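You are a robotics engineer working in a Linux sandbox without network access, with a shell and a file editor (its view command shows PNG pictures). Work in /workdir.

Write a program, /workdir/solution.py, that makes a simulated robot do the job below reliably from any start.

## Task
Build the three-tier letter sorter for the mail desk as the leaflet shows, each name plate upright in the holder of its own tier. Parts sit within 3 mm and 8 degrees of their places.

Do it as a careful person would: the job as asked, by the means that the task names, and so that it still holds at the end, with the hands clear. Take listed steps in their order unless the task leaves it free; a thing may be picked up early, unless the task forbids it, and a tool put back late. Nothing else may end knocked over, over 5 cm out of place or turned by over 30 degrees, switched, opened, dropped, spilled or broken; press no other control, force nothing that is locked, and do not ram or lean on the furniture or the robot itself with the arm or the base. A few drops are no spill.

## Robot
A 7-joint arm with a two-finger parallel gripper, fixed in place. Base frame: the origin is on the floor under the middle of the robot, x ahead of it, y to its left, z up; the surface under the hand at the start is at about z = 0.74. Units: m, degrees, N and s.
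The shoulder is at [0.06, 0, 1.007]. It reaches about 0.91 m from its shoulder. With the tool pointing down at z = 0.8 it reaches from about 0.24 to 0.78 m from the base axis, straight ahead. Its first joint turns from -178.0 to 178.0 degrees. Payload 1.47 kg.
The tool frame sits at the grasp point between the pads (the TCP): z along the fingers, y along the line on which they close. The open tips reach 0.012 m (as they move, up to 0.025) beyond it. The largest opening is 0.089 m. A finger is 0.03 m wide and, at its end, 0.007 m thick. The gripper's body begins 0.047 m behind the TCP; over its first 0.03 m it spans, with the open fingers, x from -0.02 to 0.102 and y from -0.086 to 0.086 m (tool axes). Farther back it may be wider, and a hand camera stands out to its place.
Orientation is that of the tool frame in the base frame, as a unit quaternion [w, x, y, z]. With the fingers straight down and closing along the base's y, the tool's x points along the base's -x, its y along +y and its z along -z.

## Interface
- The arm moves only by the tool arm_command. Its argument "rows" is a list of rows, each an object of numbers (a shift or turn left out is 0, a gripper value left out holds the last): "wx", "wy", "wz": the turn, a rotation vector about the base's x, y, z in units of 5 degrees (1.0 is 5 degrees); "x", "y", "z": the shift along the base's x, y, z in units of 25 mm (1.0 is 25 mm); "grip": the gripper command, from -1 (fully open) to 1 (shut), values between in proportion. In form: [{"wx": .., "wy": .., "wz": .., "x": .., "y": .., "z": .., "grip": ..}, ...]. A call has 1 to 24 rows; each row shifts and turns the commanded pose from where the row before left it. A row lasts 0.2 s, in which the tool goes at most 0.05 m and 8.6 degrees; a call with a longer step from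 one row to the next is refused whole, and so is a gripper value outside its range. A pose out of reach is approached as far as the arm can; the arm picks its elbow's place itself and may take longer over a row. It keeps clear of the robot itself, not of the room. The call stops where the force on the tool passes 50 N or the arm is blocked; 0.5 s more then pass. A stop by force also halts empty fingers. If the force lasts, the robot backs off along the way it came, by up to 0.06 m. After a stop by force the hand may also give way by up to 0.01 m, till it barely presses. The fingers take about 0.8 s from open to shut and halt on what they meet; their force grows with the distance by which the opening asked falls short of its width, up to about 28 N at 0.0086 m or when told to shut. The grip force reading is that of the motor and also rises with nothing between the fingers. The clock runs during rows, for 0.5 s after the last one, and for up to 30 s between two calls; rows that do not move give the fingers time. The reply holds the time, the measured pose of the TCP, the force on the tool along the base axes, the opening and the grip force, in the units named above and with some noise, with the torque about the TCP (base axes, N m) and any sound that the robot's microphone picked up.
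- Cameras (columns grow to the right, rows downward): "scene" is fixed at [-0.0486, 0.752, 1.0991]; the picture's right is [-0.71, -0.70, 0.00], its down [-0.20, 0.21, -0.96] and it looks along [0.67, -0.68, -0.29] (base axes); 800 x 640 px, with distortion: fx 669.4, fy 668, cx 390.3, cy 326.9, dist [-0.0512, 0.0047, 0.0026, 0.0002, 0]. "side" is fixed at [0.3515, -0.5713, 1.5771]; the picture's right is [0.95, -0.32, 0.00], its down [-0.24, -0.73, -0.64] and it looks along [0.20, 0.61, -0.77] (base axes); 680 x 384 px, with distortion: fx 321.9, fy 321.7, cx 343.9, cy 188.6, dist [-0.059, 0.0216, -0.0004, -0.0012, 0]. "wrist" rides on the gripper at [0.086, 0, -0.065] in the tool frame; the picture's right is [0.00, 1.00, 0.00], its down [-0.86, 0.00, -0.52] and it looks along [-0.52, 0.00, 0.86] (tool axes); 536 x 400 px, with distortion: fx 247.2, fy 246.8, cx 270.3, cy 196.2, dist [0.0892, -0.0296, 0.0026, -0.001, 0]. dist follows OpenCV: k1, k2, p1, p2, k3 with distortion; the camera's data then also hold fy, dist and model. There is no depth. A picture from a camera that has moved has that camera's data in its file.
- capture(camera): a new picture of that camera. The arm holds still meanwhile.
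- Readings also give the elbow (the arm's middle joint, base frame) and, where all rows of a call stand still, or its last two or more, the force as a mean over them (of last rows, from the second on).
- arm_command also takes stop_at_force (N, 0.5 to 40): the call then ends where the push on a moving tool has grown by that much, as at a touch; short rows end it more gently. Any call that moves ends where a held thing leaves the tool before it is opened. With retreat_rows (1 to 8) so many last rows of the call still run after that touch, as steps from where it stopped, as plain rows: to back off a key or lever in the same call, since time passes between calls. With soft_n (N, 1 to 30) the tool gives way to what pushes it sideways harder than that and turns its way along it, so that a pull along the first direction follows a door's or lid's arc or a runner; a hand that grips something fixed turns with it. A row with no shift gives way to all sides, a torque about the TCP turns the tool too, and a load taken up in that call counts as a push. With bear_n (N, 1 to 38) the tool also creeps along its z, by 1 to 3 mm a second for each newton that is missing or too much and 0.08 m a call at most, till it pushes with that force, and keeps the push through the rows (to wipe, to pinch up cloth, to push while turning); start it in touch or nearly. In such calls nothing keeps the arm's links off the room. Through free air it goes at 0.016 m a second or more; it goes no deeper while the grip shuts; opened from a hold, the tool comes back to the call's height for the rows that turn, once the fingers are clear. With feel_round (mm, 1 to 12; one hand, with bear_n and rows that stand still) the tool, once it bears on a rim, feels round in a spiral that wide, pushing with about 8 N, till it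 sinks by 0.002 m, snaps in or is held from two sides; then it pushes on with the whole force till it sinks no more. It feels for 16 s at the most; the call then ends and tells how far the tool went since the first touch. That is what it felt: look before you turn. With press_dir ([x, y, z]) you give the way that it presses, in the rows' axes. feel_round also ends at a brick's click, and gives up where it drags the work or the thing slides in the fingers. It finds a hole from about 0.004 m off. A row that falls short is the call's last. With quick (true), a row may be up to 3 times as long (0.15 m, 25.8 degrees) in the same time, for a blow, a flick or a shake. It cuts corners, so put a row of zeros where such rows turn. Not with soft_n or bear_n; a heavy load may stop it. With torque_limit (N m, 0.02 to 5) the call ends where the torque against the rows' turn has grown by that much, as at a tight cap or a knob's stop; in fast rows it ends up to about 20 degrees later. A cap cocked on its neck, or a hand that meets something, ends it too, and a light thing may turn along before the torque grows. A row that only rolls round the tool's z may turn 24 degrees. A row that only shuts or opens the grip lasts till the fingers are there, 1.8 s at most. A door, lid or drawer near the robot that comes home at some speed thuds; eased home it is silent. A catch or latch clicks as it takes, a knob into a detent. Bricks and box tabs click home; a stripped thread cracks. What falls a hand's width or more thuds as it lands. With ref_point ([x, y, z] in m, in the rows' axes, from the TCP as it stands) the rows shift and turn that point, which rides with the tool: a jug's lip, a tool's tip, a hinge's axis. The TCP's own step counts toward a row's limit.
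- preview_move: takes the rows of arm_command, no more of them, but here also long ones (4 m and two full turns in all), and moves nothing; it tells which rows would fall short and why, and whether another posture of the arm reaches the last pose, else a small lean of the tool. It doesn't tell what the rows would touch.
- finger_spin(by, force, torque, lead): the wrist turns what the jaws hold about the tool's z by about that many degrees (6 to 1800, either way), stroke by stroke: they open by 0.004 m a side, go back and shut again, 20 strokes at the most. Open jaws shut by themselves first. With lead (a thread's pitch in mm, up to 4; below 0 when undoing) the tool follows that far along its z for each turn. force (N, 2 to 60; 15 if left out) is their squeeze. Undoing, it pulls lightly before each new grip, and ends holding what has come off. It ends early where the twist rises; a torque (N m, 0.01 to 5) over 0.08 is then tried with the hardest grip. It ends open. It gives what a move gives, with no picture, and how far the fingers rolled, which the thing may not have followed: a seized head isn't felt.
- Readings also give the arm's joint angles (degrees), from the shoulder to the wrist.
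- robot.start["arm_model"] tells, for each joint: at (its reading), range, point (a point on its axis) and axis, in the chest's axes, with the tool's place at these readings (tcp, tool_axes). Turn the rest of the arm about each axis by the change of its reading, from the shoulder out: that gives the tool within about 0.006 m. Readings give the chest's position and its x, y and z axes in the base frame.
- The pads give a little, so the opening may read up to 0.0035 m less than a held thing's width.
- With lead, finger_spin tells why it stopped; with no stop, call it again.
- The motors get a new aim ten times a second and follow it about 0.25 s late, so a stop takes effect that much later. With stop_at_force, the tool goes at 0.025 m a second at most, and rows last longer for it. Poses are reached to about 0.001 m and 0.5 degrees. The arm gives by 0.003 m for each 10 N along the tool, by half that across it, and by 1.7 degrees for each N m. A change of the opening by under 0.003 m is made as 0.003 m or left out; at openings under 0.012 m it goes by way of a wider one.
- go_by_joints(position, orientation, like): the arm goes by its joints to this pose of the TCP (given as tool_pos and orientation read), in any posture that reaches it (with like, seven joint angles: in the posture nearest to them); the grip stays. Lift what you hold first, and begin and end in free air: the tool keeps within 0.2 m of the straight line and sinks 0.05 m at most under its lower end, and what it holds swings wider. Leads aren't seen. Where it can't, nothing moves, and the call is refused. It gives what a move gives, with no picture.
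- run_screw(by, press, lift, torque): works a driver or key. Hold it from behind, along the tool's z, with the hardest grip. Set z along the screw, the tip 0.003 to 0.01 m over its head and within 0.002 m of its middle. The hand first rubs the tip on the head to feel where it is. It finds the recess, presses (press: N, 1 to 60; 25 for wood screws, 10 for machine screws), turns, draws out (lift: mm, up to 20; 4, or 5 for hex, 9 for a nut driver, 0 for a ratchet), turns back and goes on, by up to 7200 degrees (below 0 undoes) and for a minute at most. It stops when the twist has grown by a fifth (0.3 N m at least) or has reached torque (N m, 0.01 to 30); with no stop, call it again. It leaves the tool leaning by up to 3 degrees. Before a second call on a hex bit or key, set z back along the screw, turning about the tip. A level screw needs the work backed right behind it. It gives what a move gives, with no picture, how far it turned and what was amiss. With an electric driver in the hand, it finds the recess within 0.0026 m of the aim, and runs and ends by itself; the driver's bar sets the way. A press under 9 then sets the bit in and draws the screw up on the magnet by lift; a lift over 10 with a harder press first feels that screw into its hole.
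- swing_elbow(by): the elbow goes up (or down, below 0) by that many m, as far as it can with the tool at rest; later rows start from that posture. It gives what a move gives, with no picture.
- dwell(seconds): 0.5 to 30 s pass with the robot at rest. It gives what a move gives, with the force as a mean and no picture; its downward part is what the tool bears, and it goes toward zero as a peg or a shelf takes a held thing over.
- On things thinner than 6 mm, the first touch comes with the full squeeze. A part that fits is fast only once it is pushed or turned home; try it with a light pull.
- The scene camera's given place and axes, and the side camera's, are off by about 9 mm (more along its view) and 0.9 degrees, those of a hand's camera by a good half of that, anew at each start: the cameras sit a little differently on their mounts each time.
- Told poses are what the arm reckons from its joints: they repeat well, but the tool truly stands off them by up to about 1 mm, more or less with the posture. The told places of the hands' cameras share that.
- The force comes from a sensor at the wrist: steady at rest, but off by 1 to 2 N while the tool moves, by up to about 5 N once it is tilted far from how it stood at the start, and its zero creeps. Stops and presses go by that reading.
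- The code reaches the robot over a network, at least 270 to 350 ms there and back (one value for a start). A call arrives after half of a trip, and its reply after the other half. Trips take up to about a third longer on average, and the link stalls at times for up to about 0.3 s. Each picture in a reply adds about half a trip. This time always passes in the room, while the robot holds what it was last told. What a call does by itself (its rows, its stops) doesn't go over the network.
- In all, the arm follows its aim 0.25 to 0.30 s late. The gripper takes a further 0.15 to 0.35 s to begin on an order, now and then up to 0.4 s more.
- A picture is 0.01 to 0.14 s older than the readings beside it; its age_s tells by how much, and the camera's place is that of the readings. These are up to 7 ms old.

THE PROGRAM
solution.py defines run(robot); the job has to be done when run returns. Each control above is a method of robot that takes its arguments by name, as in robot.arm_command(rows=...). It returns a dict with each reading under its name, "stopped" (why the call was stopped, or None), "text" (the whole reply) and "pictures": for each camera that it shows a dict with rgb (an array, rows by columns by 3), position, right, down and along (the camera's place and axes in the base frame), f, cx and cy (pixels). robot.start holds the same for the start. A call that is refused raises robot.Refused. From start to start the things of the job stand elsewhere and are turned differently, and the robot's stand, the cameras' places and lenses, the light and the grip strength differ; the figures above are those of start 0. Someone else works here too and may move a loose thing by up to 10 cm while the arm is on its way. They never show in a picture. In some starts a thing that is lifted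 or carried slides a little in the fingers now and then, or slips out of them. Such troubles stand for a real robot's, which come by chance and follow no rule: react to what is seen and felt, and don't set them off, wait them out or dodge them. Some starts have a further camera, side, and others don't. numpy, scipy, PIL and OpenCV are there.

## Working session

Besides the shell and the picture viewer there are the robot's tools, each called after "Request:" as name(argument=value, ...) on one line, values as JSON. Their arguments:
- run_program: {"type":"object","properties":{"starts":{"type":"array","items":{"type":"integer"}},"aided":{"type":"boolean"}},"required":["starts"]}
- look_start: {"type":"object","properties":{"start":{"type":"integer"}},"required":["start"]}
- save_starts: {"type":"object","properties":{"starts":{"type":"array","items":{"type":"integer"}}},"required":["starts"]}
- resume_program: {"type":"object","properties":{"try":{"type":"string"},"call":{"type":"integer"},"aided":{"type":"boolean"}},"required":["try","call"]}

Start 0 reads:
t: 0.0
tool_pos: [0.3964, 0.3576, 1.0572]
orientation: [0.0, 0.001, 1.0, 0.0]
ft_force: [0.0, 0.0, 0.0]
wrist_torque: [0.0, 0.0, 0.0]
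grip_width: 0.0888
gripper_force: 0.1
joint angles: [45.4, 2.3, 1.4, 99.4, 0.0, 78.3, -133.2]
elbow: [0.104, 0.0461, 1.2981]
chest position: [0.0, -0.0, 1.0071]
chest axes: [[1.0, 0.0, 0.0], [0.0, 1.0, 0.0], [0.0, 0.0, 1.0]]
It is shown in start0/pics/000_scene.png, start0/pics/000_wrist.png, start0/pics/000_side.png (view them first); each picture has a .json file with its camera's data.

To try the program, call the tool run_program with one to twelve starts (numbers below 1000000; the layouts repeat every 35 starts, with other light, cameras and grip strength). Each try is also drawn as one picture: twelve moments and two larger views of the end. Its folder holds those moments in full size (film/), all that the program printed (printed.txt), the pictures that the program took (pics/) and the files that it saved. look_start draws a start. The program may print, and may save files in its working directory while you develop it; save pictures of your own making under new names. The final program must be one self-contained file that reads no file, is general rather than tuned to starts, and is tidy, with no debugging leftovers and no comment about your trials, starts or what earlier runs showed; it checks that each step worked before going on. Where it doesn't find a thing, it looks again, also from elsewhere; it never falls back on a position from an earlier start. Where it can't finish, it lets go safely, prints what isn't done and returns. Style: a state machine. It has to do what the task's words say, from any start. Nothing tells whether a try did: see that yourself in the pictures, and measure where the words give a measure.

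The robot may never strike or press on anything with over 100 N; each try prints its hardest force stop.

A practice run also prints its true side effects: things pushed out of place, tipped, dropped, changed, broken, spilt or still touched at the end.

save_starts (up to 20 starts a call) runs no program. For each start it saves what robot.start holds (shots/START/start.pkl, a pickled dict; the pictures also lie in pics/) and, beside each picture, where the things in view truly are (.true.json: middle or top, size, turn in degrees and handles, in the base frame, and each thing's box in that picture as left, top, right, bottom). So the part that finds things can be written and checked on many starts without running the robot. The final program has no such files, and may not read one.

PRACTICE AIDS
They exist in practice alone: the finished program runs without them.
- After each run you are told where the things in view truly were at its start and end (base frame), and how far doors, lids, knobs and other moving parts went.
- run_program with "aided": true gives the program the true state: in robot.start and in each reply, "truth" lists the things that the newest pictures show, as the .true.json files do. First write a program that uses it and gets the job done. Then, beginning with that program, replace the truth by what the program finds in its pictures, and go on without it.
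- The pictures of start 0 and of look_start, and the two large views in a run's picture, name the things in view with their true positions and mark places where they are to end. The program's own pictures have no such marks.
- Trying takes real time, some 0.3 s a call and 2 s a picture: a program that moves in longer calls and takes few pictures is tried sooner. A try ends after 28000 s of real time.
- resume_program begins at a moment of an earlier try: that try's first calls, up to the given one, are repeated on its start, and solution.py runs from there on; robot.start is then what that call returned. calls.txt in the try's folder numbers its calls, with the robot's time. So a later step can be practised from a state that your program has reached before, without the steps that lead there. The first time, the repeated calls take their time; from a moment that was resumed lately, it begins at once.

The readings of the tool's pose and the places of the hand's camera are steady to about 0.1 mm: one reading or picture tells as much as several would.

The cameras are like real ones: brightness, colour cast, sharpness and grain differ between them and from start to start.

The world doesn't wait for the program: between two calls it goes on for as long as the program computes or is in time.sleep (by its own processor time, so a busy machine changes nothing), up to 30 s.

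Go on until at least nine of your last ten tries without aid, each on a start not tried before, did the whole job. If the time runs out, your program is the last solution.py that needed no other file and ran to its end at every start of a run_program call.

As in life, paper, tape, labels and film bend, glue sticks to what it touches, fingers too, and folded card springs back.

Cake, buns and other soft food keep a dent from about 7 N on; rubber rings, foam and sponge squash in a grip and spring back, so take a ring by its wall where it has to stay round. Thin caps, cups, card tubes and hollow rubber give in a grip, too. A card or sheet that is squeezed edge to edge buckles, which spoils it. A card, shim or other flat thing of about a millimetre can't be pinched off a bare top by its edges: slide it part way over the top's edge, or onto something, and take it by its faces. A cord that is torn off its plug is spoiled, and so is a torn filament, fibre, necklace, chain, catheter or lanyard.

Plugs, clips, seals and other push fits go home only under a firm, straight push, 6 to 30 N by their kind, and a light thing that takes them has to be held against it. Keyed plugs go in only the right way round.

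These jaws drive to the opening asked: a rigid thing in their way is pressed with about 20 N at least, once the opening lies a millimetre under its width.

```bash
cd /workdir; ls -laR . | head -50; cat start0/pics/*.json; nproc; free -g; python3 -V; pip list 2>/dev/null | head -50
```

```text
.:
total 16
drwxr-xr-x  4 agent agent 4096 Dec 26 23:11 .
drwxr-xr-x 22 root  root  4096 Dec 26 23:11 ..
drwxr-xr-x  2 agent agent 4096 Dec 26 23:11 pics
drwxr-xr-x  3 agent agent 4096 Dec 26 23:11 start0

./pics:
total 8
drwxr-xr-x 2 agent agent 4096 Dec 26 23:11 .
drwxr-xr-x 4 agent agent 4096 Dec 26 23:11 ..

./start0:
total 12
drwxr-xr-x 3 agent agent 4096 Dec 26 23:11 .
drwxr-xr-x 4 agent agent 4096 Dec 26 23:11 ..
drwxr-xr-x 2 agent agent 4096 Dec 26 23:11 pics

./start0/pics:
total 1512
drwxr-xr-x 2 agent agent   4096 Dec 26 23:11 .
drwxr-xr-x 3 agent agent   4096 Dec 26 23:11 ..
-rw-r--r-- 1 agent agent    276 Jan  1  1970 000_scene.json
-rw-r--r-- 1 agent agent 841000 Jan  1  1970 000_scene.png
-rw-r--r-- 1 agent agent    276 Jan  1  1970 000_side.json
-rw-r--r-- 1 agent agent 365840 Jan  1  1970 000_side.png
-rw-r--r-- 1 agent agent    274 Jan  1  1970 000_wrist.json
-rw-r--r-- 1 agent agent 315196 Jan  1  1970 000_wrist.png
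{"position": [-0.0486, 0.752, 1.0991], "right": [-0.7149, -0.6992, 0.0], "down": [-0.2005, 0.2051, -0.958], "along": [0.6698, -0.6849, -0.2868], "f": 669.4, "cx": 390.3, "cy": 326.9, "fy": 668.0, "dist": [-0.0512, 0.0047, 0.0026, 0.0002, 0], "model": "radial", "age_s": 0.105}{"position": [0.3515, -0.5713, 1.5771], "right": [0.949, -0.3154, 0.0], "down": [-0.2422, -0.7287, -0.6406], "along": [0.202, 0.6079, -0.7678], "f": 321.9, "cx": 343.9, "cy": 188.6, "fy": 321.7, "dist": [-0.059, 0.0216, -0.0004, -0.0012, 0], "model": "radial", "age_s": 0.111}{"position": [0.3092, 0.3578, 1.1225], "right": [0.0014, 1.0, -0.0013], "down": [0.8563, -0.0005, 0.5166], "along": [0.5166, -0.0018, -0.8563], "f": 247.2, "cx": 270.3, "cy": 196.2, "fy": 246.8, "dist": [0.0892, -0.0296, 0.0026, -0.001, 0], "model": "radial", "age_s": 0.09}2
               total        used        free      shared  buff/cache   available
Mem:               3           0           3           0           0           3
Swap:              0           0           0
Python 3.13.15
```

View /workdir/start0/pics/000_scene.png

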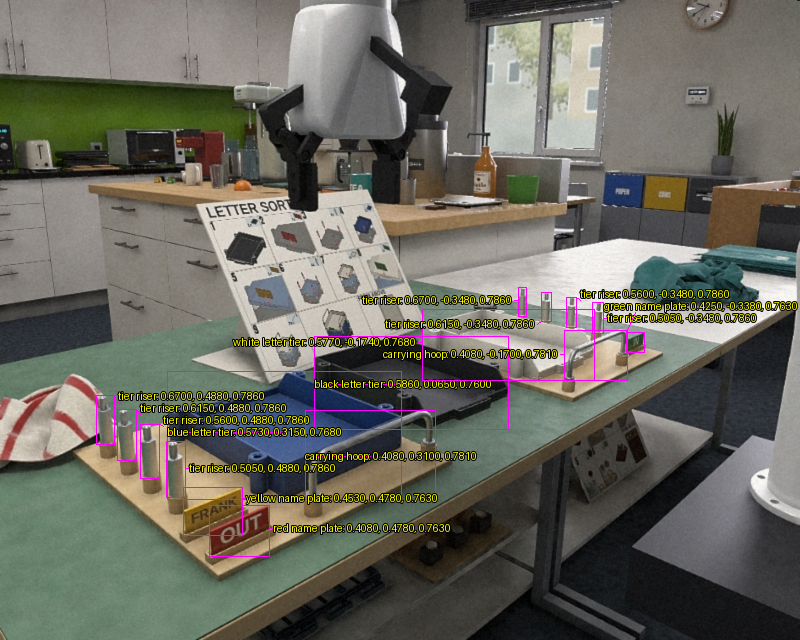

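View /workdir/start0/pics/000_wrist.png

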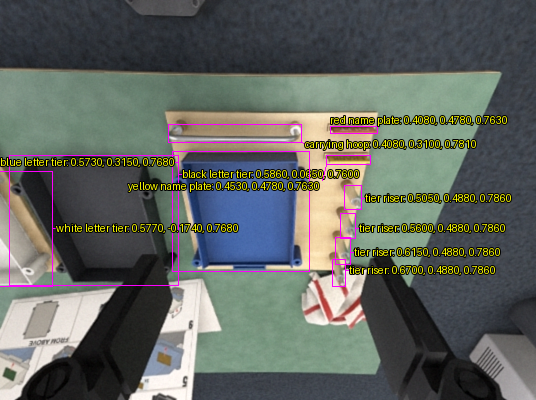

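View /workdir/start0/pics/000_side.png

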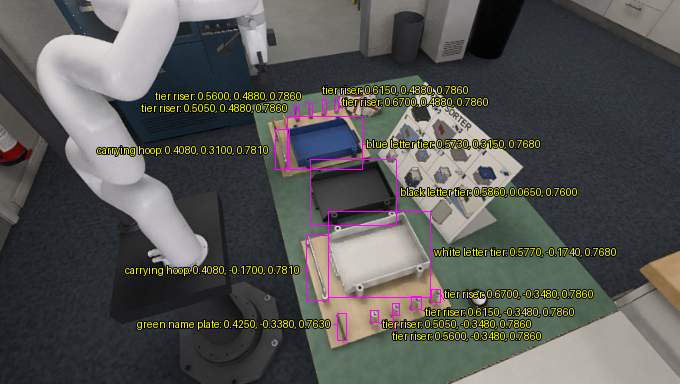

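Request:
save_starts(starts=[0,1,2,3,4,5,6,7,8,9,10,11,12,13,14,15,16,17,18,19])

```text
shots/0: start.pkl, pics/000_scene.true.json, pics/000_wrist.true.json, pics/000_side.true.json
shots/1: start.pkl, pics/000_scene.true.json, pics/000_wrist.true.json, pics/000_side.true.json
shots/2: start.pkl, pics/000_scene.true.json, pics/000_wrist.true.json, pics/000_side.true.json
shots/3: start.pkl, pics/000_scene.true.json, pics/000_wrist.true.json, pics/000_side.true.json
shots/4: start.pkl, pics/000_scene.true.json, pics/000_wrist.true.json, pics/000_side.true.json
shots/5: start.pkl, pics/000_scene.true.json, pics/000_wrist.true.json, pics/000_side.true.json
shots/6: start.pkl, pics/000_scene.true.json, pics/000_wrist.true.json, pics/000_side.true.json
shots/7: start.pkl, pics/000_scene.true.json, pics/000_wrist.true.json, pics/000_side.true.json
shots/8: start.pkl, pics/000_scene.true.json, pics/000_wrist.true.json, pics/000_side.true.json
shots/9: start.pkl, pics/000_scene.true.json, pics/000_wrist.true.json, pics/000_side.true.json
shots/10: start.pkl, pics/000_scene.true.json, pics/000_wrist.true.json, pics/000_side.true.json
shots/11: start.pkl, pics/000_scene.true.json, pics/000_wrist.true.json, pics/000_side.true.json
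shots/12: start.pkl, pics/000_scene.true.json, pics/000_wrist.true.json, pics/000_side.true.json
shots/13: start.pkl, pics/000_scene.true.json, pics/000_wrist.true.json, pics/000_side.true.json
shots/14: start.pkl, pics/000_scene.true.json, pics/000_wrist.true.json, pics/000_side.true.json
shots/15: start.pkl, pics/000_scene.true.json, pics/000_wrist.true.json, pics/000_side.true.json
shots/16: start.pkl, pics/000_scene.true.json, pics/000_wrist.true.json, pics/000_side.true.json
shots/17: start.pkl, pics/000_scene.true.json, pics/000_wrist.true.json, pics/000_side.true.json
shots/18: start.pkl, pics/000_scene.true.json, pics/000_wrist.true.json, pics/000_side.true.json
shots/19: start.pkl, pics/000_scene.true.json, pics/000_wrist.true.json, pics/000_side.true.json
```

Request:
look_start(start=1)

```text
t: 0.0
tool_pos: [0.311, -0.2131, 0.9805]
orientation: [0.0, 0.0, 1.0, 0.0]
ft_force: [0.0, 0.0, 0.0]
wrist_torque: [0.0, 0.0, 0.0]
grip_width: 0.0888
gripper_force: 0.1
joint angles: [-45.9, -28.4, 4.8, 141.3, 2.5, 67.0, 137.4]
elbow: [-0.0019, 0.07, 1.29]
chest position: [0.0, -0.0001, 1.007]
chest axes: [[1.0, 0.0, 0.0], [0.0, 1.0, 0.0], [0.0, 0.0, 1.0]]
pictures: runs/002_start1/pics/000_scene.png, runs/002_start1/pics/000_wrist.png, runs/002_start1/pics/000_side.png
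```

```bash
cd /workdir; ls -R shots/0 runs; cat shots/0/pics/000_scene.true.json; echo; python3 -c "
import pickle
d=pickle.load(open('shots/0/start.pkl','rb'))
for k,v in d.items():
    if k=='pictures':
        for c,p in v.items(): print(c,{a:(b.shape if hasattr(b,'shape') else b) for a,b in p.items()})
    else: print(k,repr(v))
"; python3 -c "
import numpy,scipy,cv2,PIL;print(numpy.__version__,scipy.__version__,cv2.__version__,PIL.__version__)
import pkgutil;print([m.name for m in pkgutil.iter_modules() if 'site' in str(m.module_finder)])"; which gcc g++ cc
```

```text
runs:
002_start1

runs/002_start1:
pics

runs/002_start1/pics:
000_scene.json
000_scene.png
000_side.json
000_side.png
000_wrist.json
000_wrist.png

shots/0:
pics
start.pkl

shots/0/pics:
000_scene.json
000_scene.png
000_scene.true.json
000_side.json
000_side.png
000_side.true.json
000_wrist.json
000_wrist.png
000_wrist.true.json
{"time_s": 0.0, "things": [{"name": "black letter tier", "centre": [0.586, 0.065, 0.76], "size": [0.207, 0.25, 0.04], "yaw": -92.0, "tilt": 0, "foot_top_z": [0.74, 0.78], "box": [314, 336, 508, 429]}, {"name": "blue letter tier", "centre": [0.573, 0.315, 0.768], "size": [0.207, 0.25, 0.04], "yaw": 91.0, "tilt": 0, "foot_top_z": [0.748, 0.788], "box": [167, 371, 401, 499]}, {"name": "tier riser", "centre": [0.505, 0.488, 0.786], "size": [0.015, 0.015, 0.072], "yaw": -90.0, "tilt": 0, "foot_top_z": [0.75, 0.822], "box": [166, 441, 185, 497]}, {"name": "tier riser", "centre": [0.56, 0.488, 0.786], "size": [0.015, 0.015, 0.072], "yaw": -90.0, "tilt": 0, "foot_top_z": [0.75, 0.822], "box": [140, 424, 159, 478]}, {"name": "tier riser", "centre": [0.615, 0.488, 0.786], "size": [0.015, 0.015, 0.072], "yaw": -90.0, "tilt": 0, "foot_top_z": [0.75, 0.822], "box": [117, 409, 136, 460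]}, {"name": "tier riser", "centre": [0.67, 0.488, 0.786], "size": [0.015, 0.015, 0.072], "yaw": -90.0, "tilt": 0, "foot_top_z": [0.75, 0.822], "box": [96, 395, 114, 444]}, {"name": "carrying hoop", "centre": [0.408, 0.31, 0.781], "size": [0.015, 0.185, 0.063], "yaw": 0.0, "tilt": 0, "foot_top_z": [0.75, 0.813], "box": [305, 410, 435, 501]}, {"name": "red name plate", "centre": [0.408, 0.478, 0.763], "size": [0.06, 0.003, 0.03], "yaw": -90.0, "tilt": 0, "foot_top_z": [0.748, 0.778], "box": [209, 505, 269, 556]}, {"name": "yellow name plate", "centre": [0.453, 0.478, 0.763], "size": [0.06, 0.003, 0.03], "yaw": -90.0, "tilt": 0, "foot_top_z": [0.748, 0.778], "box": [183, 487, 242, 535]}, {"name": "white letter tier", "centre": [0.577, -0.174, 0.768], "size": [0.207, 0.25, 0.04], "yaw": -90.0, "tilt": 0, "foot_top_z": [0.748, 0.788], "box": [422, 309, 594, 380]}, {"name": "tier riser", "centre": [0.505, -0.348, 0.786], "size": [0.015, 0.015, 0.072], "yaw": -90.0, "tilt": 0, "foot_top_z": [0.75, 0.822], "box": [592, 302, 603, 333]}, {"name": "tier riser", "centre": [0.56, -0.348, 0.786], "size": [0.015, 0.015, 0.072], "yaw": -90.0, "tilt": 0, "foot_top_z": [0.75, 0.822], "box": [566, 297, 576, 327]}, {"name": "tier riser", "centre": [0.615, -0.348, 0.786], "size": [0.015, 0.015, 0.072], "yaw": -90.0, "tilt": 0, "foot_top_z": [0.75, 0.822], "box": [541, 292, 551, 321]}, {"name": "tier riser", "centre": [0.67, -0.348, 0.786], "size": [0.015, 0.015, 0.072], "yaw": -90.0, "tilt": 0, "foot_top_z": [0.75, 0.822], "box": [518, 287, 526, 316]}, {"name": "carrying hoop", "centre": [0.408, -0.17, 0.781], "size": [0.015, 0.185, 0.063], "yaw": 0.0, "tilt": 0, "foot_top_z": [0.75, 0.813], "box": [564, 330, 627, 380]}, {"name": "green name plate", "centre": [0.425, -0.338, 0.763], "size":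 [0.06, 0.003, 0.03], "yaw": -90.0, "tilt": 0, "foot_top_z": [0.748, 0.778], "box": [626, 332, 644, 352]}]}
stopped None
text 't: 0.0\ntool_pos: [0.3964, 0.3576, 1.0572]\norientation: [0.0, 0.001, 1.0, 0.0]\nft_force: [0.0, 0.0, 0.0]\nwrist_torque: [0.0, 0.0, 0.0]\ngrip_width: 0.0888\ngripper_force: 0.1\njoint angles: [45.4, 2.3, 1.4, 99.4, 0.0, 78.3, -133.2]\nelbow: [0.104, 0.0461, 1.2981]\nchest position: [0.0, -0.0, 1.0071]\nchest axes: [[1.0, 0.0, 0.0], [0.0, 1.0, 0.0], [0.0, 0.0, 1.0]]'
t 0.0
tool_pos [0.3964, 0.3576, 1.0572]
orientation [0.0, 0.001, 1.0, 0.0]
ft_force [0.0, 0.0, 0.0]
wrist_torque [0.0, 0.0, 0.0]
grip_width 0.0888
gripper_force 0.1
joint angles [45.4, 2.3, 1.4, 99.4, 0.0, 78.3, -133.2]
elbow [0.104, 0.0461, 1.2981]
chest position [0.0, -0.0, 1.0071]
chest axes [[1.0, 0.0, 0.0], [0.0, 1.0, 0.0], [0.0, 0.0, 1.0]]
scene {'position': (3,), 'right': (3,), 'down': (3,), 'along': (3,), 'f': 669.4, 'cx': 390.3, 'cy': 326.9, 'fy': 668.0, 'dist': (5,), 'model': 'radial', 'age_s': 0.105, 'rgb': (640, 800, 3)}
wrist {'position': (3,), 'right': (3,), 'down': (3,), 'along': (3,), 'f': 247.2, 'cx': 270.3, 'cy': 196.2, 'fy': 246.8, 'dist': (5,), 'model': 'radial', 'age_s': 0.09, 'rgb': (400, 536, 3)}
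side {'position': (3,), 'right': (3,), 'down': (3,), 'along': (3,), 'f': 321.9, 'cx': 343.9, 'cy': 188.6, 'fy': 321.7, 'dist': (5,), 'model': 'radial', 'age_s': 0.111, 'rgb': (384, 680, 3)}
arm_model {'at': [45.38, 2.26, 1.39, 99.44, -0.04, 78.34, -133.17], 'range': [[-175.0, 175.0], [-116.0, 118.0], [-175.0, 175.0], [-3.0, 181.0], [-175.0, 175.0], [-95.0, 178.0], [-175.0, 175.0]], 'point': [[0.06, 0.0, 0.0], [0.06, 0.0, 0.0], [0.0681, 0.0082, 0.2928], [0.1041, 0.0465, 0.2907], [0.3446, 0.3022, 0.2971], [0.3446, 0.3022, 0.2971], [0.3966, 0.3576, 0.2001]], 'axis': [[0.0, 0.0, 1.0], [-0.7117, 0.7024, 0.0], [0.0277, 0.0281, 0.9992], [-0.7285, 0.685, 0.001], [0.6707, 0.7135, -0.2028], [-0.7286, 0.6849, 0.0003], [-0.0006, -0.0003, -1.0]], 'slides': [False, False, False, False, False, False, False], 'tcp': [0.3965, 0.3575, 0.0503], 'tool_axes': [[-1.0, 0.001, 0.0006], [0.001, 1.0, -0.0003], [-0.0006, -0.0003, -1.0]]}
2.3.5 1.16.1 4.12.0 12.3.0
['OpenGL', 'PIL', 'absl', 'etils', 'fsspec', 'glfw', 'importlib_resources', 'mujoco', 'numpy', 'scipy', 'typing_extensions', 'zipp']which: no gcc in (/usr/local/sbin:/usr/local/bin:/usr/sbin:/usr/bin:/sbin:/bin)
which: no g++ in (/usr/local/sbin:/usr/local/bin:/usr/sbin:/usr/bin:/sbin:/bin)
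which: no cc in (/usr/local/sbin:/usr/local/bin:/usr/sbin:/usr/bin:/sbin:/bin)
```

View /workdir/shots/0/pics/000_scene.png

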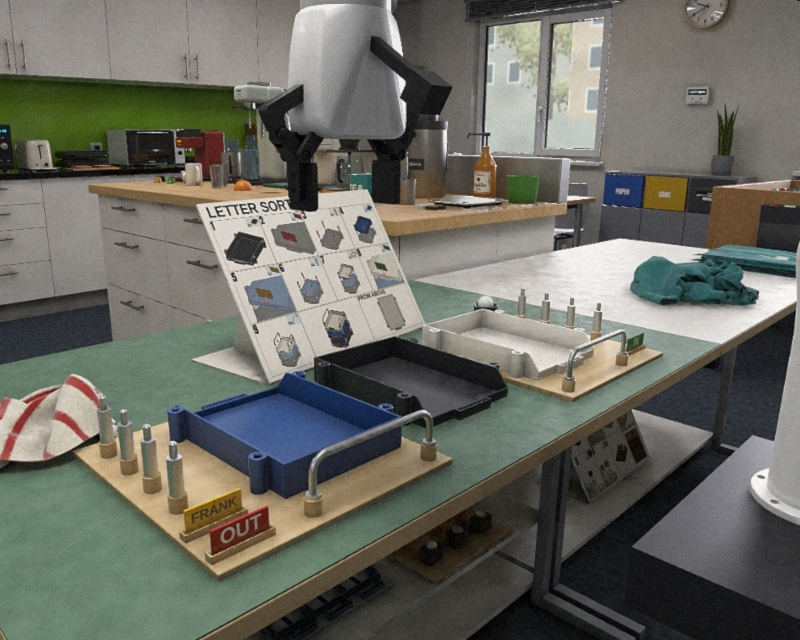

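View /workdir/runs/002_start1/pics/000_scene.png

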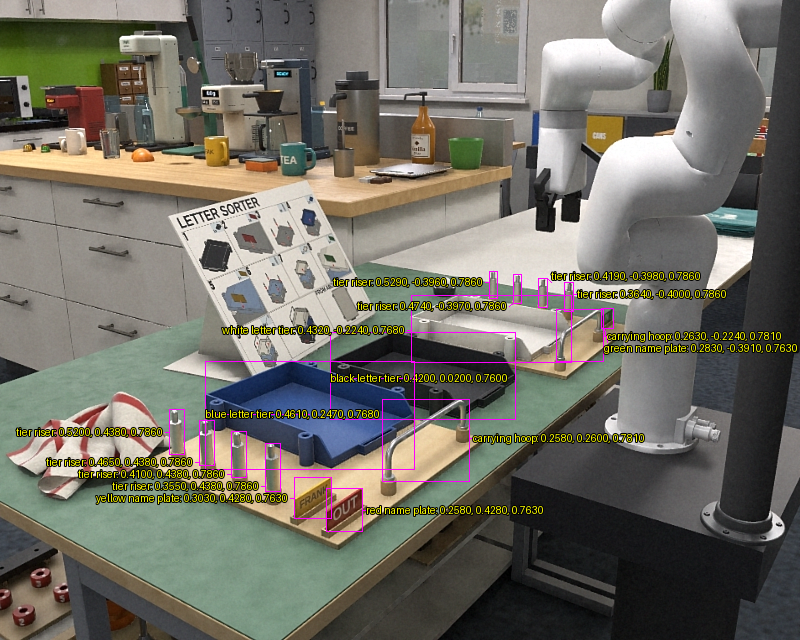

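Request:
save_starts(starts=[20,21,22,23,24,25,26,27,28,29,30,31,32,33,34])

```text
shots/20: start.pkl, pics/000_scene.true.json, pics/000_wrist.true.json, pics/000_side.true.json
shots/21: start.pkl, pics/000_scene.true.json, pics/000_wrist.true.json, pics/000_side.true.json
shots/22: start.pkl, pics/000_scene.true.json, pics/000_wrist.true.json, pics/000_side.true.json
shots/23: start.pkl, pics/000_scene.true.json, pics/000_wrist.true.json, pics/000_side.true.json
shots/24: start.pkl, pics/000_scene.true.json, pics/000_wrist.true.json, pics/000_side.true.json
shots/25: start.pkl, pics/000_scene.true.json, pics/000_wrist.true.json, pics/000_side.true.json
shots/26: start.pkl, pics/000_scene.true.json, pics/000_wrist.true.json, pics/000_side.true.json
shots/27: start.pkl, pics/000_scene.true.json, pics/000_wrist.true.json, pics/000_side.true.json
shots/28: start.pkl, pics/000_scene.true.json, pics/000_wrist.true.json, pics/000_side.true.json
shots/29: start.pkl, pics/000_scene.true.json, pics/000_wrist.true.json, pics/000_side.true.json
shots/30: start.pkl, pics/000_scene.true.json, pics/000_wrist.true.json, pics/000_side.true.json
shots/31: start.pkl, pics/000_scene.true.json, pics/000_wrist.true.json, pics/000_side.true.json
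shots/32: start.pkl, pics/000_scene.true.json, pics/000_wrist.true.json, pics/000_side.true.json
shots/33: start.pkl, pics/000_scene.true.json, pics/000_wrist.true.json, pics/000_side.true.json
shots/34: start.pkl, pics/000_scene.true.json, pics/000_wrist.true.json, pics/000_side.true.json
```

```bash
cd /workdir; cat > summ.py <<'E'
import json,pickle,glob,os
for s in range(35):
    d=pickle.load(open(f'shots/{s}/start.pkl','rb'))
    T={}
    for c in d['pictures']:
        for t in json.load(open(f'shots/{s}/pics/000_{c}.true.json'))['things']:
            T[(t['name'],tuple(t['centre']))]=t
    print(s,list(d['pictures']),d['tool_pos'],'f',d['pictures']['wrist']['f'],d['pictures']['wrist']['rgb'].shape,len(T))
    print('   ',' | '.join(f"{t['name'].split()[0]} {t['centre']} {t['yaw']}" for k,t in sorted(T.items()) if 'letter' in t['name']))
E
python3 summ.py
```

```text
0 ['scene', 'wrist', 'side'] [0.3964, 0.3576, 1.0572] f 247.2 (400, 536, 3) 16
    black [0.586, 0.065, 0.76] -92.0 | blue [0.573, 0.315, 0.768] 91.0 | white [0.577, -0.174, 0.768] -90.0
1 ['scene', 'wrist', 'side'] [0.311, -0.2131, 0.9805] f 247.2 (400, 536, 3) 16
    black [0.42, 0.02, 0.76] -90.0 | blue [0.461, 0.247, 0.768] -93.0 | white [0.432, -0.224, 0.768] -89.0
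2 ['scene', 'wrist', 'side'] [0.3862, 0.144, 1.0903] f 247.2 (400, 536, 3) 16
    black [0.474, 0.168, 0.76] -87.0 | blue [0.477, 0.414, 0.768] -90.0 | white [0.477, -0.074, 0.768] -90.0
3 ['scene', 'wrist', 'side'] [0.3693, 0.1312, 0.9959] f 247.2 (400, 536, 3) 16
    black [0.518, 0.057, 0.76] -90.0 | blue [0.527, 0.314, 0.768] -90.0 | white [0.527, -0.174, 0.768] -90.0
4 ['scene', 'wrist', 'side'] [0.4585, 0.0655, 1.0522] f 247.2 (400, 536, 3) 16
    black [0.502, 0.004, 0.76] -90.0 | blue [0.477, 0.264, 0.768] -90.0 | white [0.463, -0.253, 0.768] 179.0
5 ['scene', 'wrist', 'side'] [0.3756, 0.1135, 1.0902] f 247.2 (400, 536, 3) 16
    black [0.5, 0.009, 0.76] -93.0 | blue [0.477, 0.264, 0.768] -90.0 | white [0.48, -0.228, 0.768] -90.0
6 ['scene', 'wrist', 'side'] [0.4492, 0.1624, 1.0257] f 247.2 (400, 536, 3) 16
    black [0.47, 0.12, 0.76] -90.0 | blue [0.484, 0.345, 0.768] 93.0 | white [0.477, -0.125, 0.768] -89.0
7 ['scene', 'wrist', 'side'] [0.4408, -0.1423, 1.0565] f 247.2 (400, 536, 3) 16
    black [0.483, 0.075, 0.76] -88.0 | blue [0.527, 0.314, 0.768] -90.0 | white [0.529, -0.17, 0.768] -93.0
8 ['scene', 'wrist', 'side'] [0.435, 0.092, 1.0041] f 247.2 (400, 536, 3) 16
    black [0.472, 0.009, 0.76] -83.0 | blue [0.527, 0.264, 0.768] -90.0 | white [0.532, -0.236, 0.768] -89.0
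9 ['scene', 'wrist', 'side'] [0.4452, -0.295, 1.0142] f 247.2 (400, 536, 3) 16
    black [0.47, 0.12, 0.76] -90.0 | blue [0.475, 0.353, 0.768] -89.0 | white [0.47, -0.115, 0.768] -87.0
10 ['scene', 'wrist', 'side'] [0.2655, -0.3064, 1.0027] f 247.2 (400, 536, 3) 16
    black [0.444, -0.022, 0.76] -91.0 | blue [0.477, 0.214, 0.768] -90.0 | white [0.478, -0.267, 0.768] -89.0
11 ['scene', 'wrist', 'side'] [0.4472, -0.1211, 0.9959] f 247.2 (400, 536, 3) 16
    black [0.497, 0.161, 0.76] -82.0 | blue [0.527, 0.414, 0.768] -90.0 | white [0.521, -0.086, 0.768] -90.0
12 ['scene', 'wrist', 'side'] [0.4612, 0.0375, 1.0398] f 247.2 (400, 536, 3) 16
    black [0.482, 0.015, 0.76] -92.0 | blue [0.477, 0.264, 0.768] -90.0 | white [0.481, -0.23, 0.768] -92.0
13 ['scene', 'wrist', 'side'] [0.4703, -0.1657, 0.9959] f 247.2 (400, 536, 3) 16
    black [0.351, 0.177, 0.76] 93.0 | blue [0.427, 0.414, 0.768] -90.0 | white [0.405, -0.074, 0.768] 2.0
14 ['scene', 'wrist', 'side'] [0.4542, 0.0928, 1.0275] f 247.2 (400, 536, 3) 16
    black [0.439, 0.061, 0.76] -92.0 | blue [0.427, 0.314, 0.768] -90.0 | white [0.424, -0.178, 0.768] -87.0
15 ['scene', 'wrist', 'side'] [0.2504, 0.3635, 1.0297] f 247.2 (400, 536, 3) 16
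    black [0.497, 0.177, 0.76] -86.0 | blue [0.477, 0.414, 0.768] -90.0 | white [0.469, -0.081, 0.768] -93.0
16 ['scene', 'wrist', 'side'] [0.4353, -0.1575, 1.0533] f 247.2 (400, 536, 3) 16
    black [0.472, 0.067, 0.76] -88.0 | blue [0.473, 0.305, 0.768] -90.0 | white [0.483, -0.17, 0.768] -89.0
17 ['scene', 'wrist', 'side'] [0.4012, 0.2294, 1.0356] f 247.2 (400, 536, 3) 16
    black [0.467, 0.065, 0.76] -85.0 | blue [0.477, 0.314, 0.768] -90.0 | white [0.485, -0.182, 0.768] -91.0
18 ['scene', 'wrist', 'side'] [0.3534, 0.1431, 1.0736] f 247.2 (400, 536, 3) 16
    black [0.548, 0.016, 0.76] -91.0 | blue [0.527, 0.264, 0.768] -90.0 | white [0.527, -0.224, 0.768] -90.0
19 ['scene', 'wrist', 'side'] [0.4378, -0.1694, 1.0737] f 247.2 (400, 536, 3) 16
    black [0.443, -0.028, 0.76] -82.0 | blue [0.527, 0.214, 0.768] -90.0 | white [0.527, -0.274, 0.768] -90.0
20 ['scene', 'wrist', 'side'] [0.4516, -0.1692, 1.0179] f 247.2 (400, 536, 3) 16
    black [0.378, 0.12, 0.76] -89.0 | blue [0.427, 0.364, 0.768] -90.0 | white [0.43, -0.135, 0.768] -90.0
21 ['scene', 'wrist', 'side'] [0.4771, 0.2163, 1.0665] f 247.2 (400, 536, 3) 16
    black [0.524, 0.071, 0.76] -92.0 | blue [0.527, 0.314, 0.768] -90.0 | white [0.521, -0.164, 0.768] -91.0
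22 ['scene', 'wrist', 'side'] [0.3696, 0.1289, 1.0846] f 247.2 (400, 536, 3) 16
    black [0.52, 0.07, 0.76] -90.0 | blue [0.526, 0.303, 0.768] -90.0 | white [0.523, -0.168, 0.768] -93.0
23 ['scene', 'wrist', 'side'] [0.3957, 0.2571, 1.0467] f 247.2 (400, 536, 3) 16
    black [0.525, 0.061, 0.76] -88.0 | blue [0.527, 0.314, 0.768] -90.0 | white [0.527, -0.174, 0.768] -90.0
24 ['scene', 'wrist', 'side'] [0.4539, -0.2808, 1.0043] f 247.2 (400, 536, 3) 16
    black [0.439, 0.122, 0.76] -93.0 | blue [0.427, 0.364, 0.768] -90.0 | white [0.431, -0.118, 0.768] -90.0
25 ['scene', 'wrist', 'side'] [0.4243, 0.1788, 1.0051] f 247.2 (400, 536, 3) 16
    black [0.479, 0.067, 0.76] 85.0 | blue [0.577, 0.314, 0.768] -90.0 | white [0.577, -0.174, 0.768] -90.0
26 ['scene', 'wrist', 'side'] [0.446, 0.2782, 1.0673] f 247.2 (400, 536, 3) 16
    black [0.451, 0.128, 0.76] -91.0 | blue [0.477, 0.364, 0.768] -90.0 | white [0.472, -0.115, 0.768] -92.0
27 ['scene', 'wrist', 'side'] [0.4314, -0.1666, 1.0152] f 247.2 (400, 536, 3) 16
    black [0.487, 0.121, 0.76] -84.0 | blue [0.477, 0.364, 0.768] -90.0 | white [0.477, -0.124, 0.768] -90.0
28 ['scene', 'wrist', 'side'] [0.4694, -0.0146, 1.0523] f 247.2 (400, 536, 3) 16
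    black [0.418, 0.022, 0.76] -91.0 | blue [0.427, 0.264, 0.768] -90.0 | white [0.424, -0.236, 0.768] -95.0
29 ['scene', 'wrist', 'side'] [0.3958, 0.1015, 1.0698] f 247.2 (400, 536, 3) 16
    black [0.564, 0.005, 0.76] -90.0 | blue [0.577, 0.264, 0.768] -90.0 | white [0.577, -0.224, 0.768] -90.0
30 ['scene', 'wrist', 'side'] [0.3779, 0.1031, 1.0658] f 247.2 (400, 536, 3) 16
    black [0.496, 0.027, 0.76] -92.0 | blue [0.527, 0.264, 0.768] -90.0 | white [0.527, -0.238, 0.768] -93.0
31 ['scene', 'wrist', 'side'] [0.4644, 0.0307, 1.022] f 247.2 (400, 536, 3) 16
    black [0.472, 0.071, 0.76] -93.0 | blue [0.477, 0.314, 0.768] -90.0 | white [0.477, -0.174, 0.768] -90.0
32 ['scene', 'wrist', 'side'] [0.3174, -0.3019, 0.9922] f 247.2 (400, 536, 3) 16
    black [0.53, 0.014, 0.76] -88.0 | blue [0.527, 0.264, 0.768] -90.0 | white [0.531, -0.225, 0.768] -89.0
33 ['scene', 'wrist', 'side'] [0.45, 0.2879, 1.0396] f 247.2 (400, 536, 3) 16
    black [0.506, 0.117, 0.76] 93.0 | blue [0.559, 0.367, 0.768] 89.0 | white [0.531, -0.138, 0.768] -94.0
34 ['scene', 'wrist', 'side'] [0.3803, 0.0938, 1.0678] f 247.2 (400, 536, 3) 16
    black [0.437, 0.074, 0.76] -88.0 | blue [0.427, 0.314, 0.768] -90.0 | white [0.427, -0.174, 0.768] -90.0
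```

```bash
cd /workdir; mkdir -p v; cat > mont.py <<'E'
import cv2,numpy as np,sys
def mont(files,cols,scale,out,labels=None):
    ims=[]
    for i,f in enumerate(files):
        im=cv2.imread(f) if isinstance(f,str) else f
        im=cv2.resize(im,None,fx=scale,fy=scale,interpolation=cv2.INTER_AREA if scale<1 else cv2.INTER_CUBIC)
        if labels: cv2.putText(im,str(labels[i]),(5,20),0,0.6,(0,255,255),2)
        ims.append(im)
    h=max(i.shape[0] for i in ims);w=max(i.shape[1] for i in ims)
    ims=[np.pad(i,((0,h-i.shape[0]),(0,w-i.shape[1]),(0,0))) for i in ims]
    while len(ims)%cols: ims.append(np.zeros_like(ims[0]))
    cv2.imwrite(out,np.vstack([np.hstack(ims[i:i+cols]) for i in range(0,len(ims),cols)]))
if __name__=='__main__':
    mont(sys.argv[4:],int(sys.argv[1]),float(sys.argv[2]),sys.argv[3],[f.split('/')[-1] for f in sys.argv[4:]])
E
python3 -c "
from mont import *
mont([f'shots/{s}/pics/000_scene.png' for s in range(2,18)],4,0.6,'v/a.png',list(range(2,18)))
mont([f'shots/{s}/pics/000_scene.png' for s in range(18,35)],4,0.6,'v/b.png',list(range(18,35)))
mont([f'shots/{s}/pics/000_wrist.png' for s in range(0,16)],4,0.9,'v/c.png',list(range(0,16)))
"
```

```text
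(no output)
```

View /workdir/v/a.png

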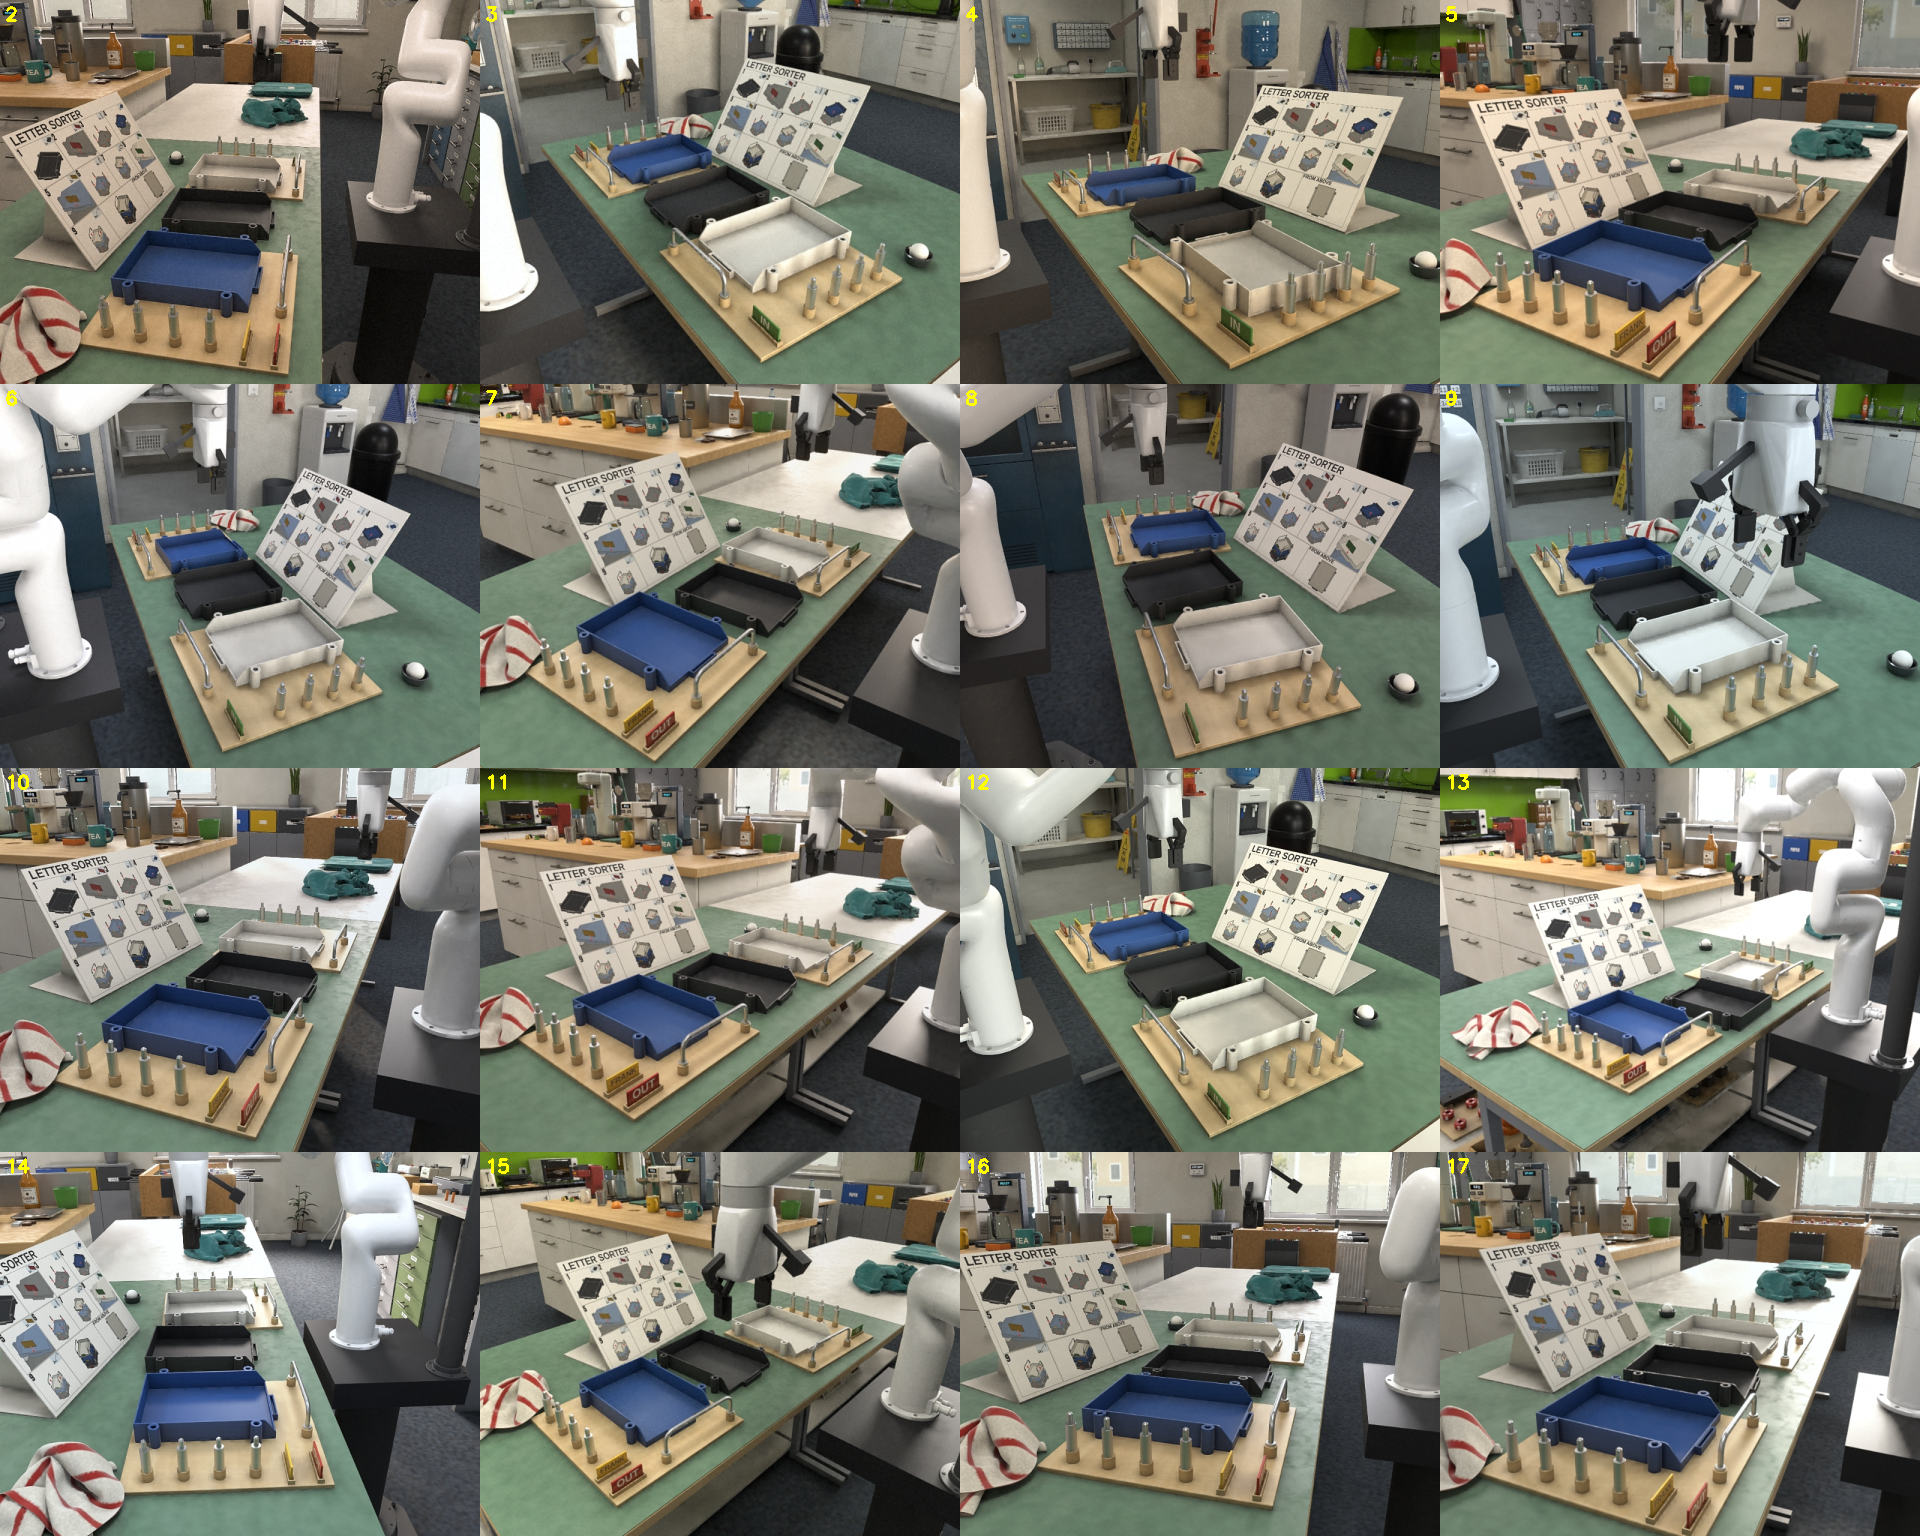

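View /workdir/v/c.png

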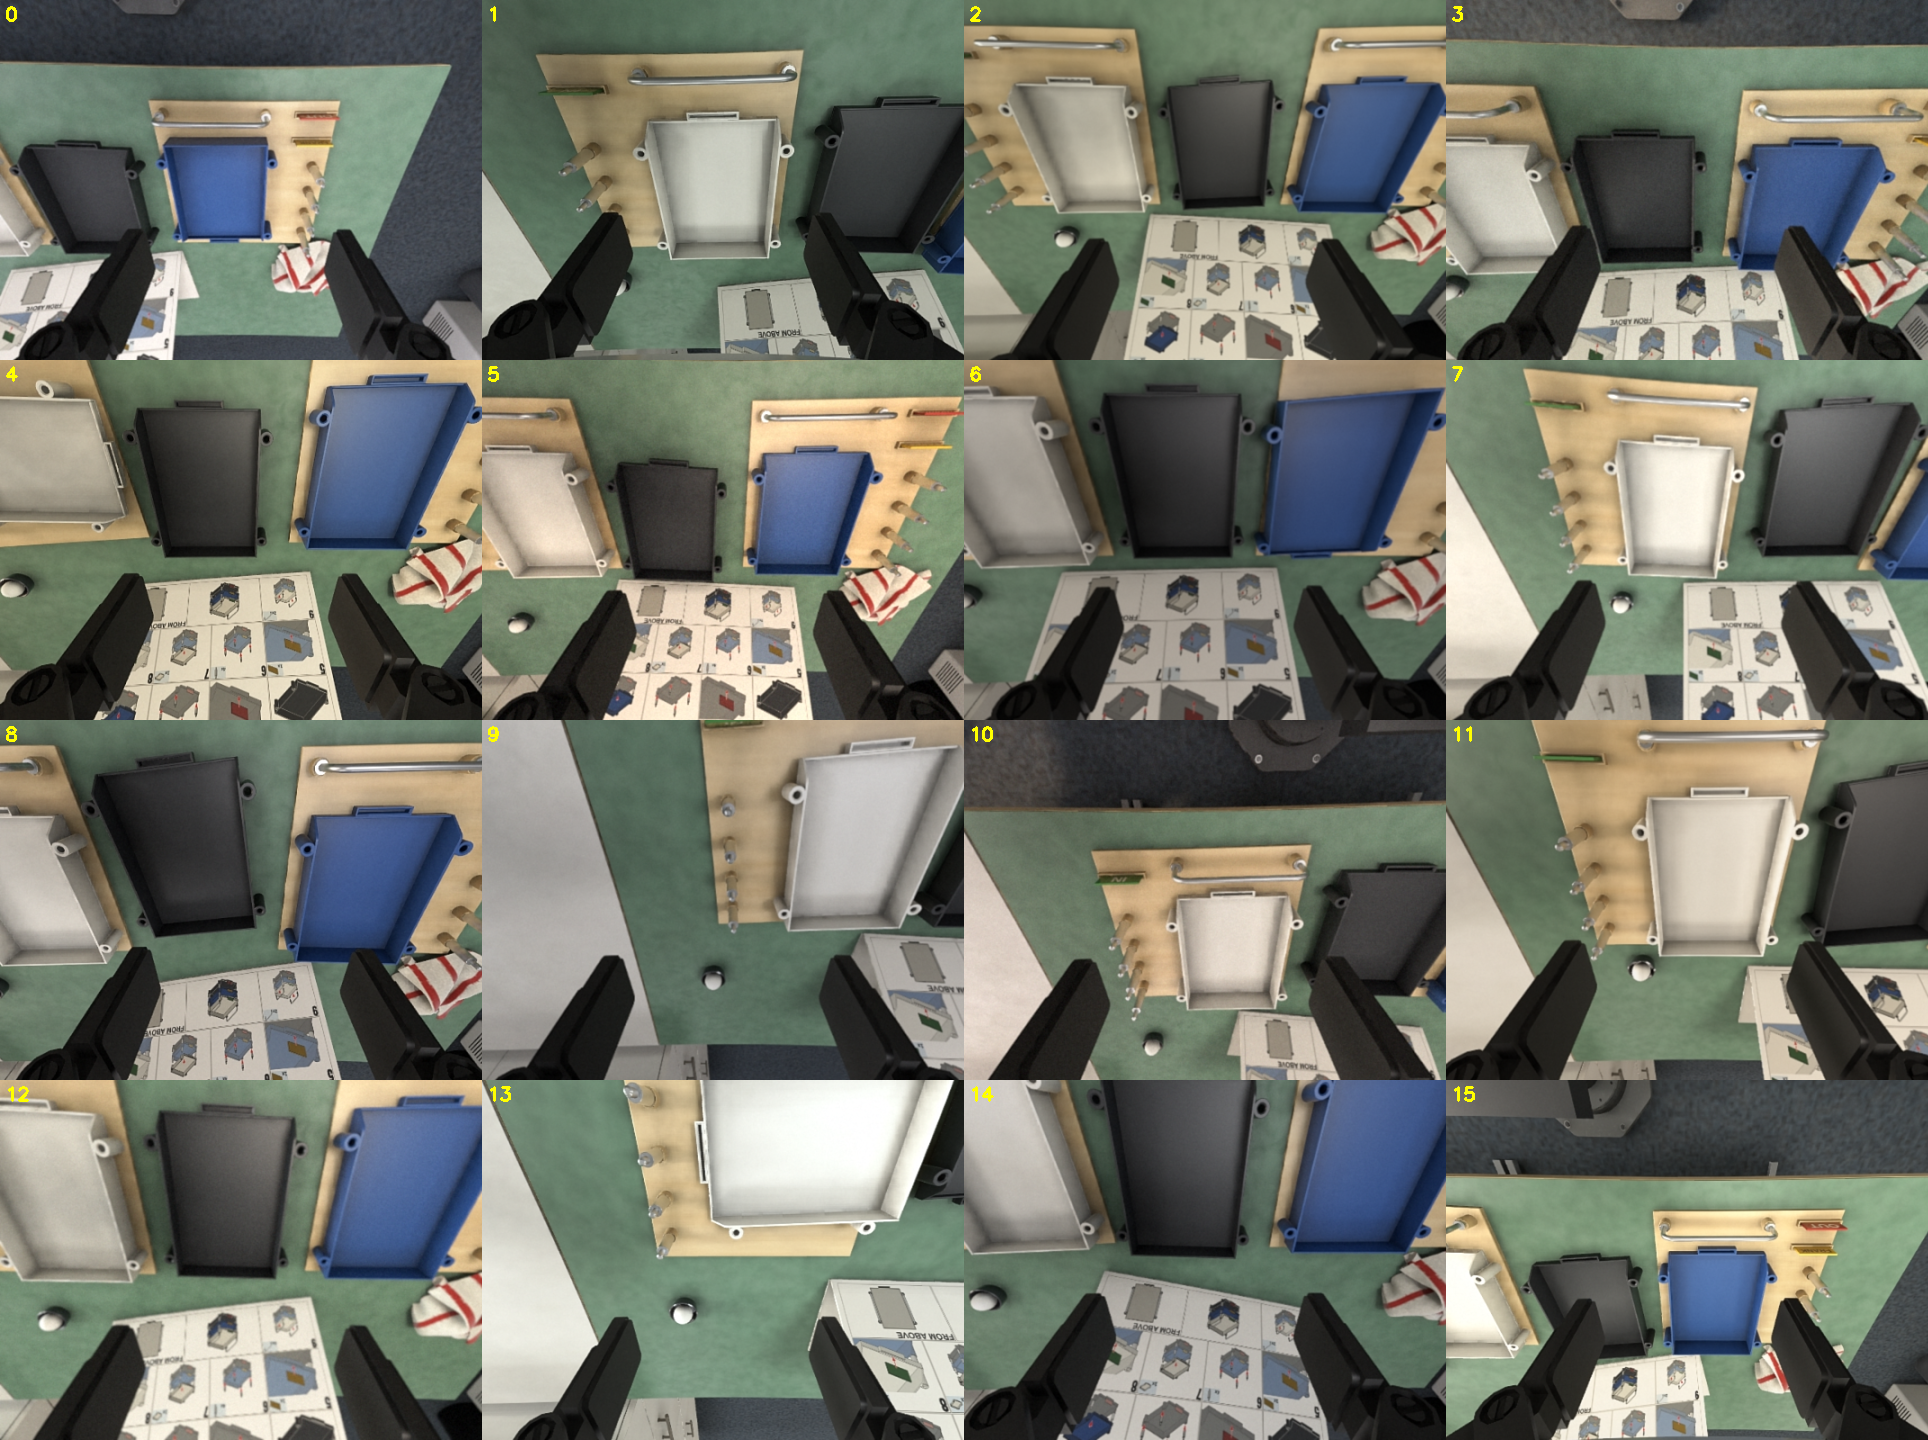

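```bash
cd /workdir; cat > lib0.py <<'E'
import numpy as np, cv2, pickle
from scipy.spatial.transform import Rotation as Rot
def quat_to_R(q): return Rot.from_quat([q[1],q[2],q[3],q[0]]).as_matrix()
def R_to_quat(R):
    q=Rot.from_matrix(R).as_quat(); return [float(q[3]),float(q[0]),float(q[1]),float(q[2])]
DOWN=np.diag([-1.,1.,-1.])
def Rz(d): return Rot.from_euler('z',d,degrees=True).as_matrix()
def Ry(d): return Rot.from_euler('y',d,degrees=True).as_matrix()
def Rx(d): return Rot.from_euler('x',d,degrees=True).as_matrix()
class Arm:
    def __init__(s,robot):
        s.r=robot; s.last=robot.start; s.log=[]
    @property
    def p(s): return np.array(s.last['tool_pos'])
    @property
    def R(s): return quat_to_R(s.last['orientation'])
    def cmd(s,**k):
        s.last=s.r.arm_command(**k); return s.last
    def go(s,p,R=None,step=0.04,astep=8,grip=None,**k):
        R=s.R if R is None else R
        d=np.array(p)-s.p; w=Rot.from_matrix(R@s.R.T).as_rotvec(degrees=True)
        n=max(1,int(np.ceil(max(np.linalg.norm(d)/step,np.linalg.norm(w)/astep))))
        row=dict(zip(['x','y','z','wx','wy','wz'],map(float,list(d/n/0.025)+list(w/n/5))))
        if grip is not None: row['grip']=grip
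        while n>0:
            m=min(n,24); s.cmd(rows=[row]*m,**k); n-=m
            if s.last['stopped']: print('STOP',s.last['stopped']);break
        return s.last
    def snap(s,cam='wrist',tag=''):
        r=s.r.capture(camera=cam); s.log.append((tag,r)); return r
    def save(s,name='log.pkl'): pickle.dump(s.log,open(name,'wb'))
E
cat lib0.py > solution.py; cat >> solution.py <<'E'
def run(robot):
    a=Arm(robot)
    print(robot.start['truth'])
    r=a.go([0.45,0.06,1.05],DOWN); print(r['text'],list(r['pictures']),r.keys())
    r=a.snap(); print(r['text'],r.keys())
    for p in [(0.53,0.06,1.0),(0.55,0.14,0.96),(0.55,-0.02,0.96),(0.52,0.12,0.89),(0.52,0.0,0.89)]:
        r=a.go(p,Ry(-12)@DOWN); print(r['text']); a.snap()
    a.go([0.45,0.06,1.0],DOWN)
    a.save()
E
```

```text
(no output)
```

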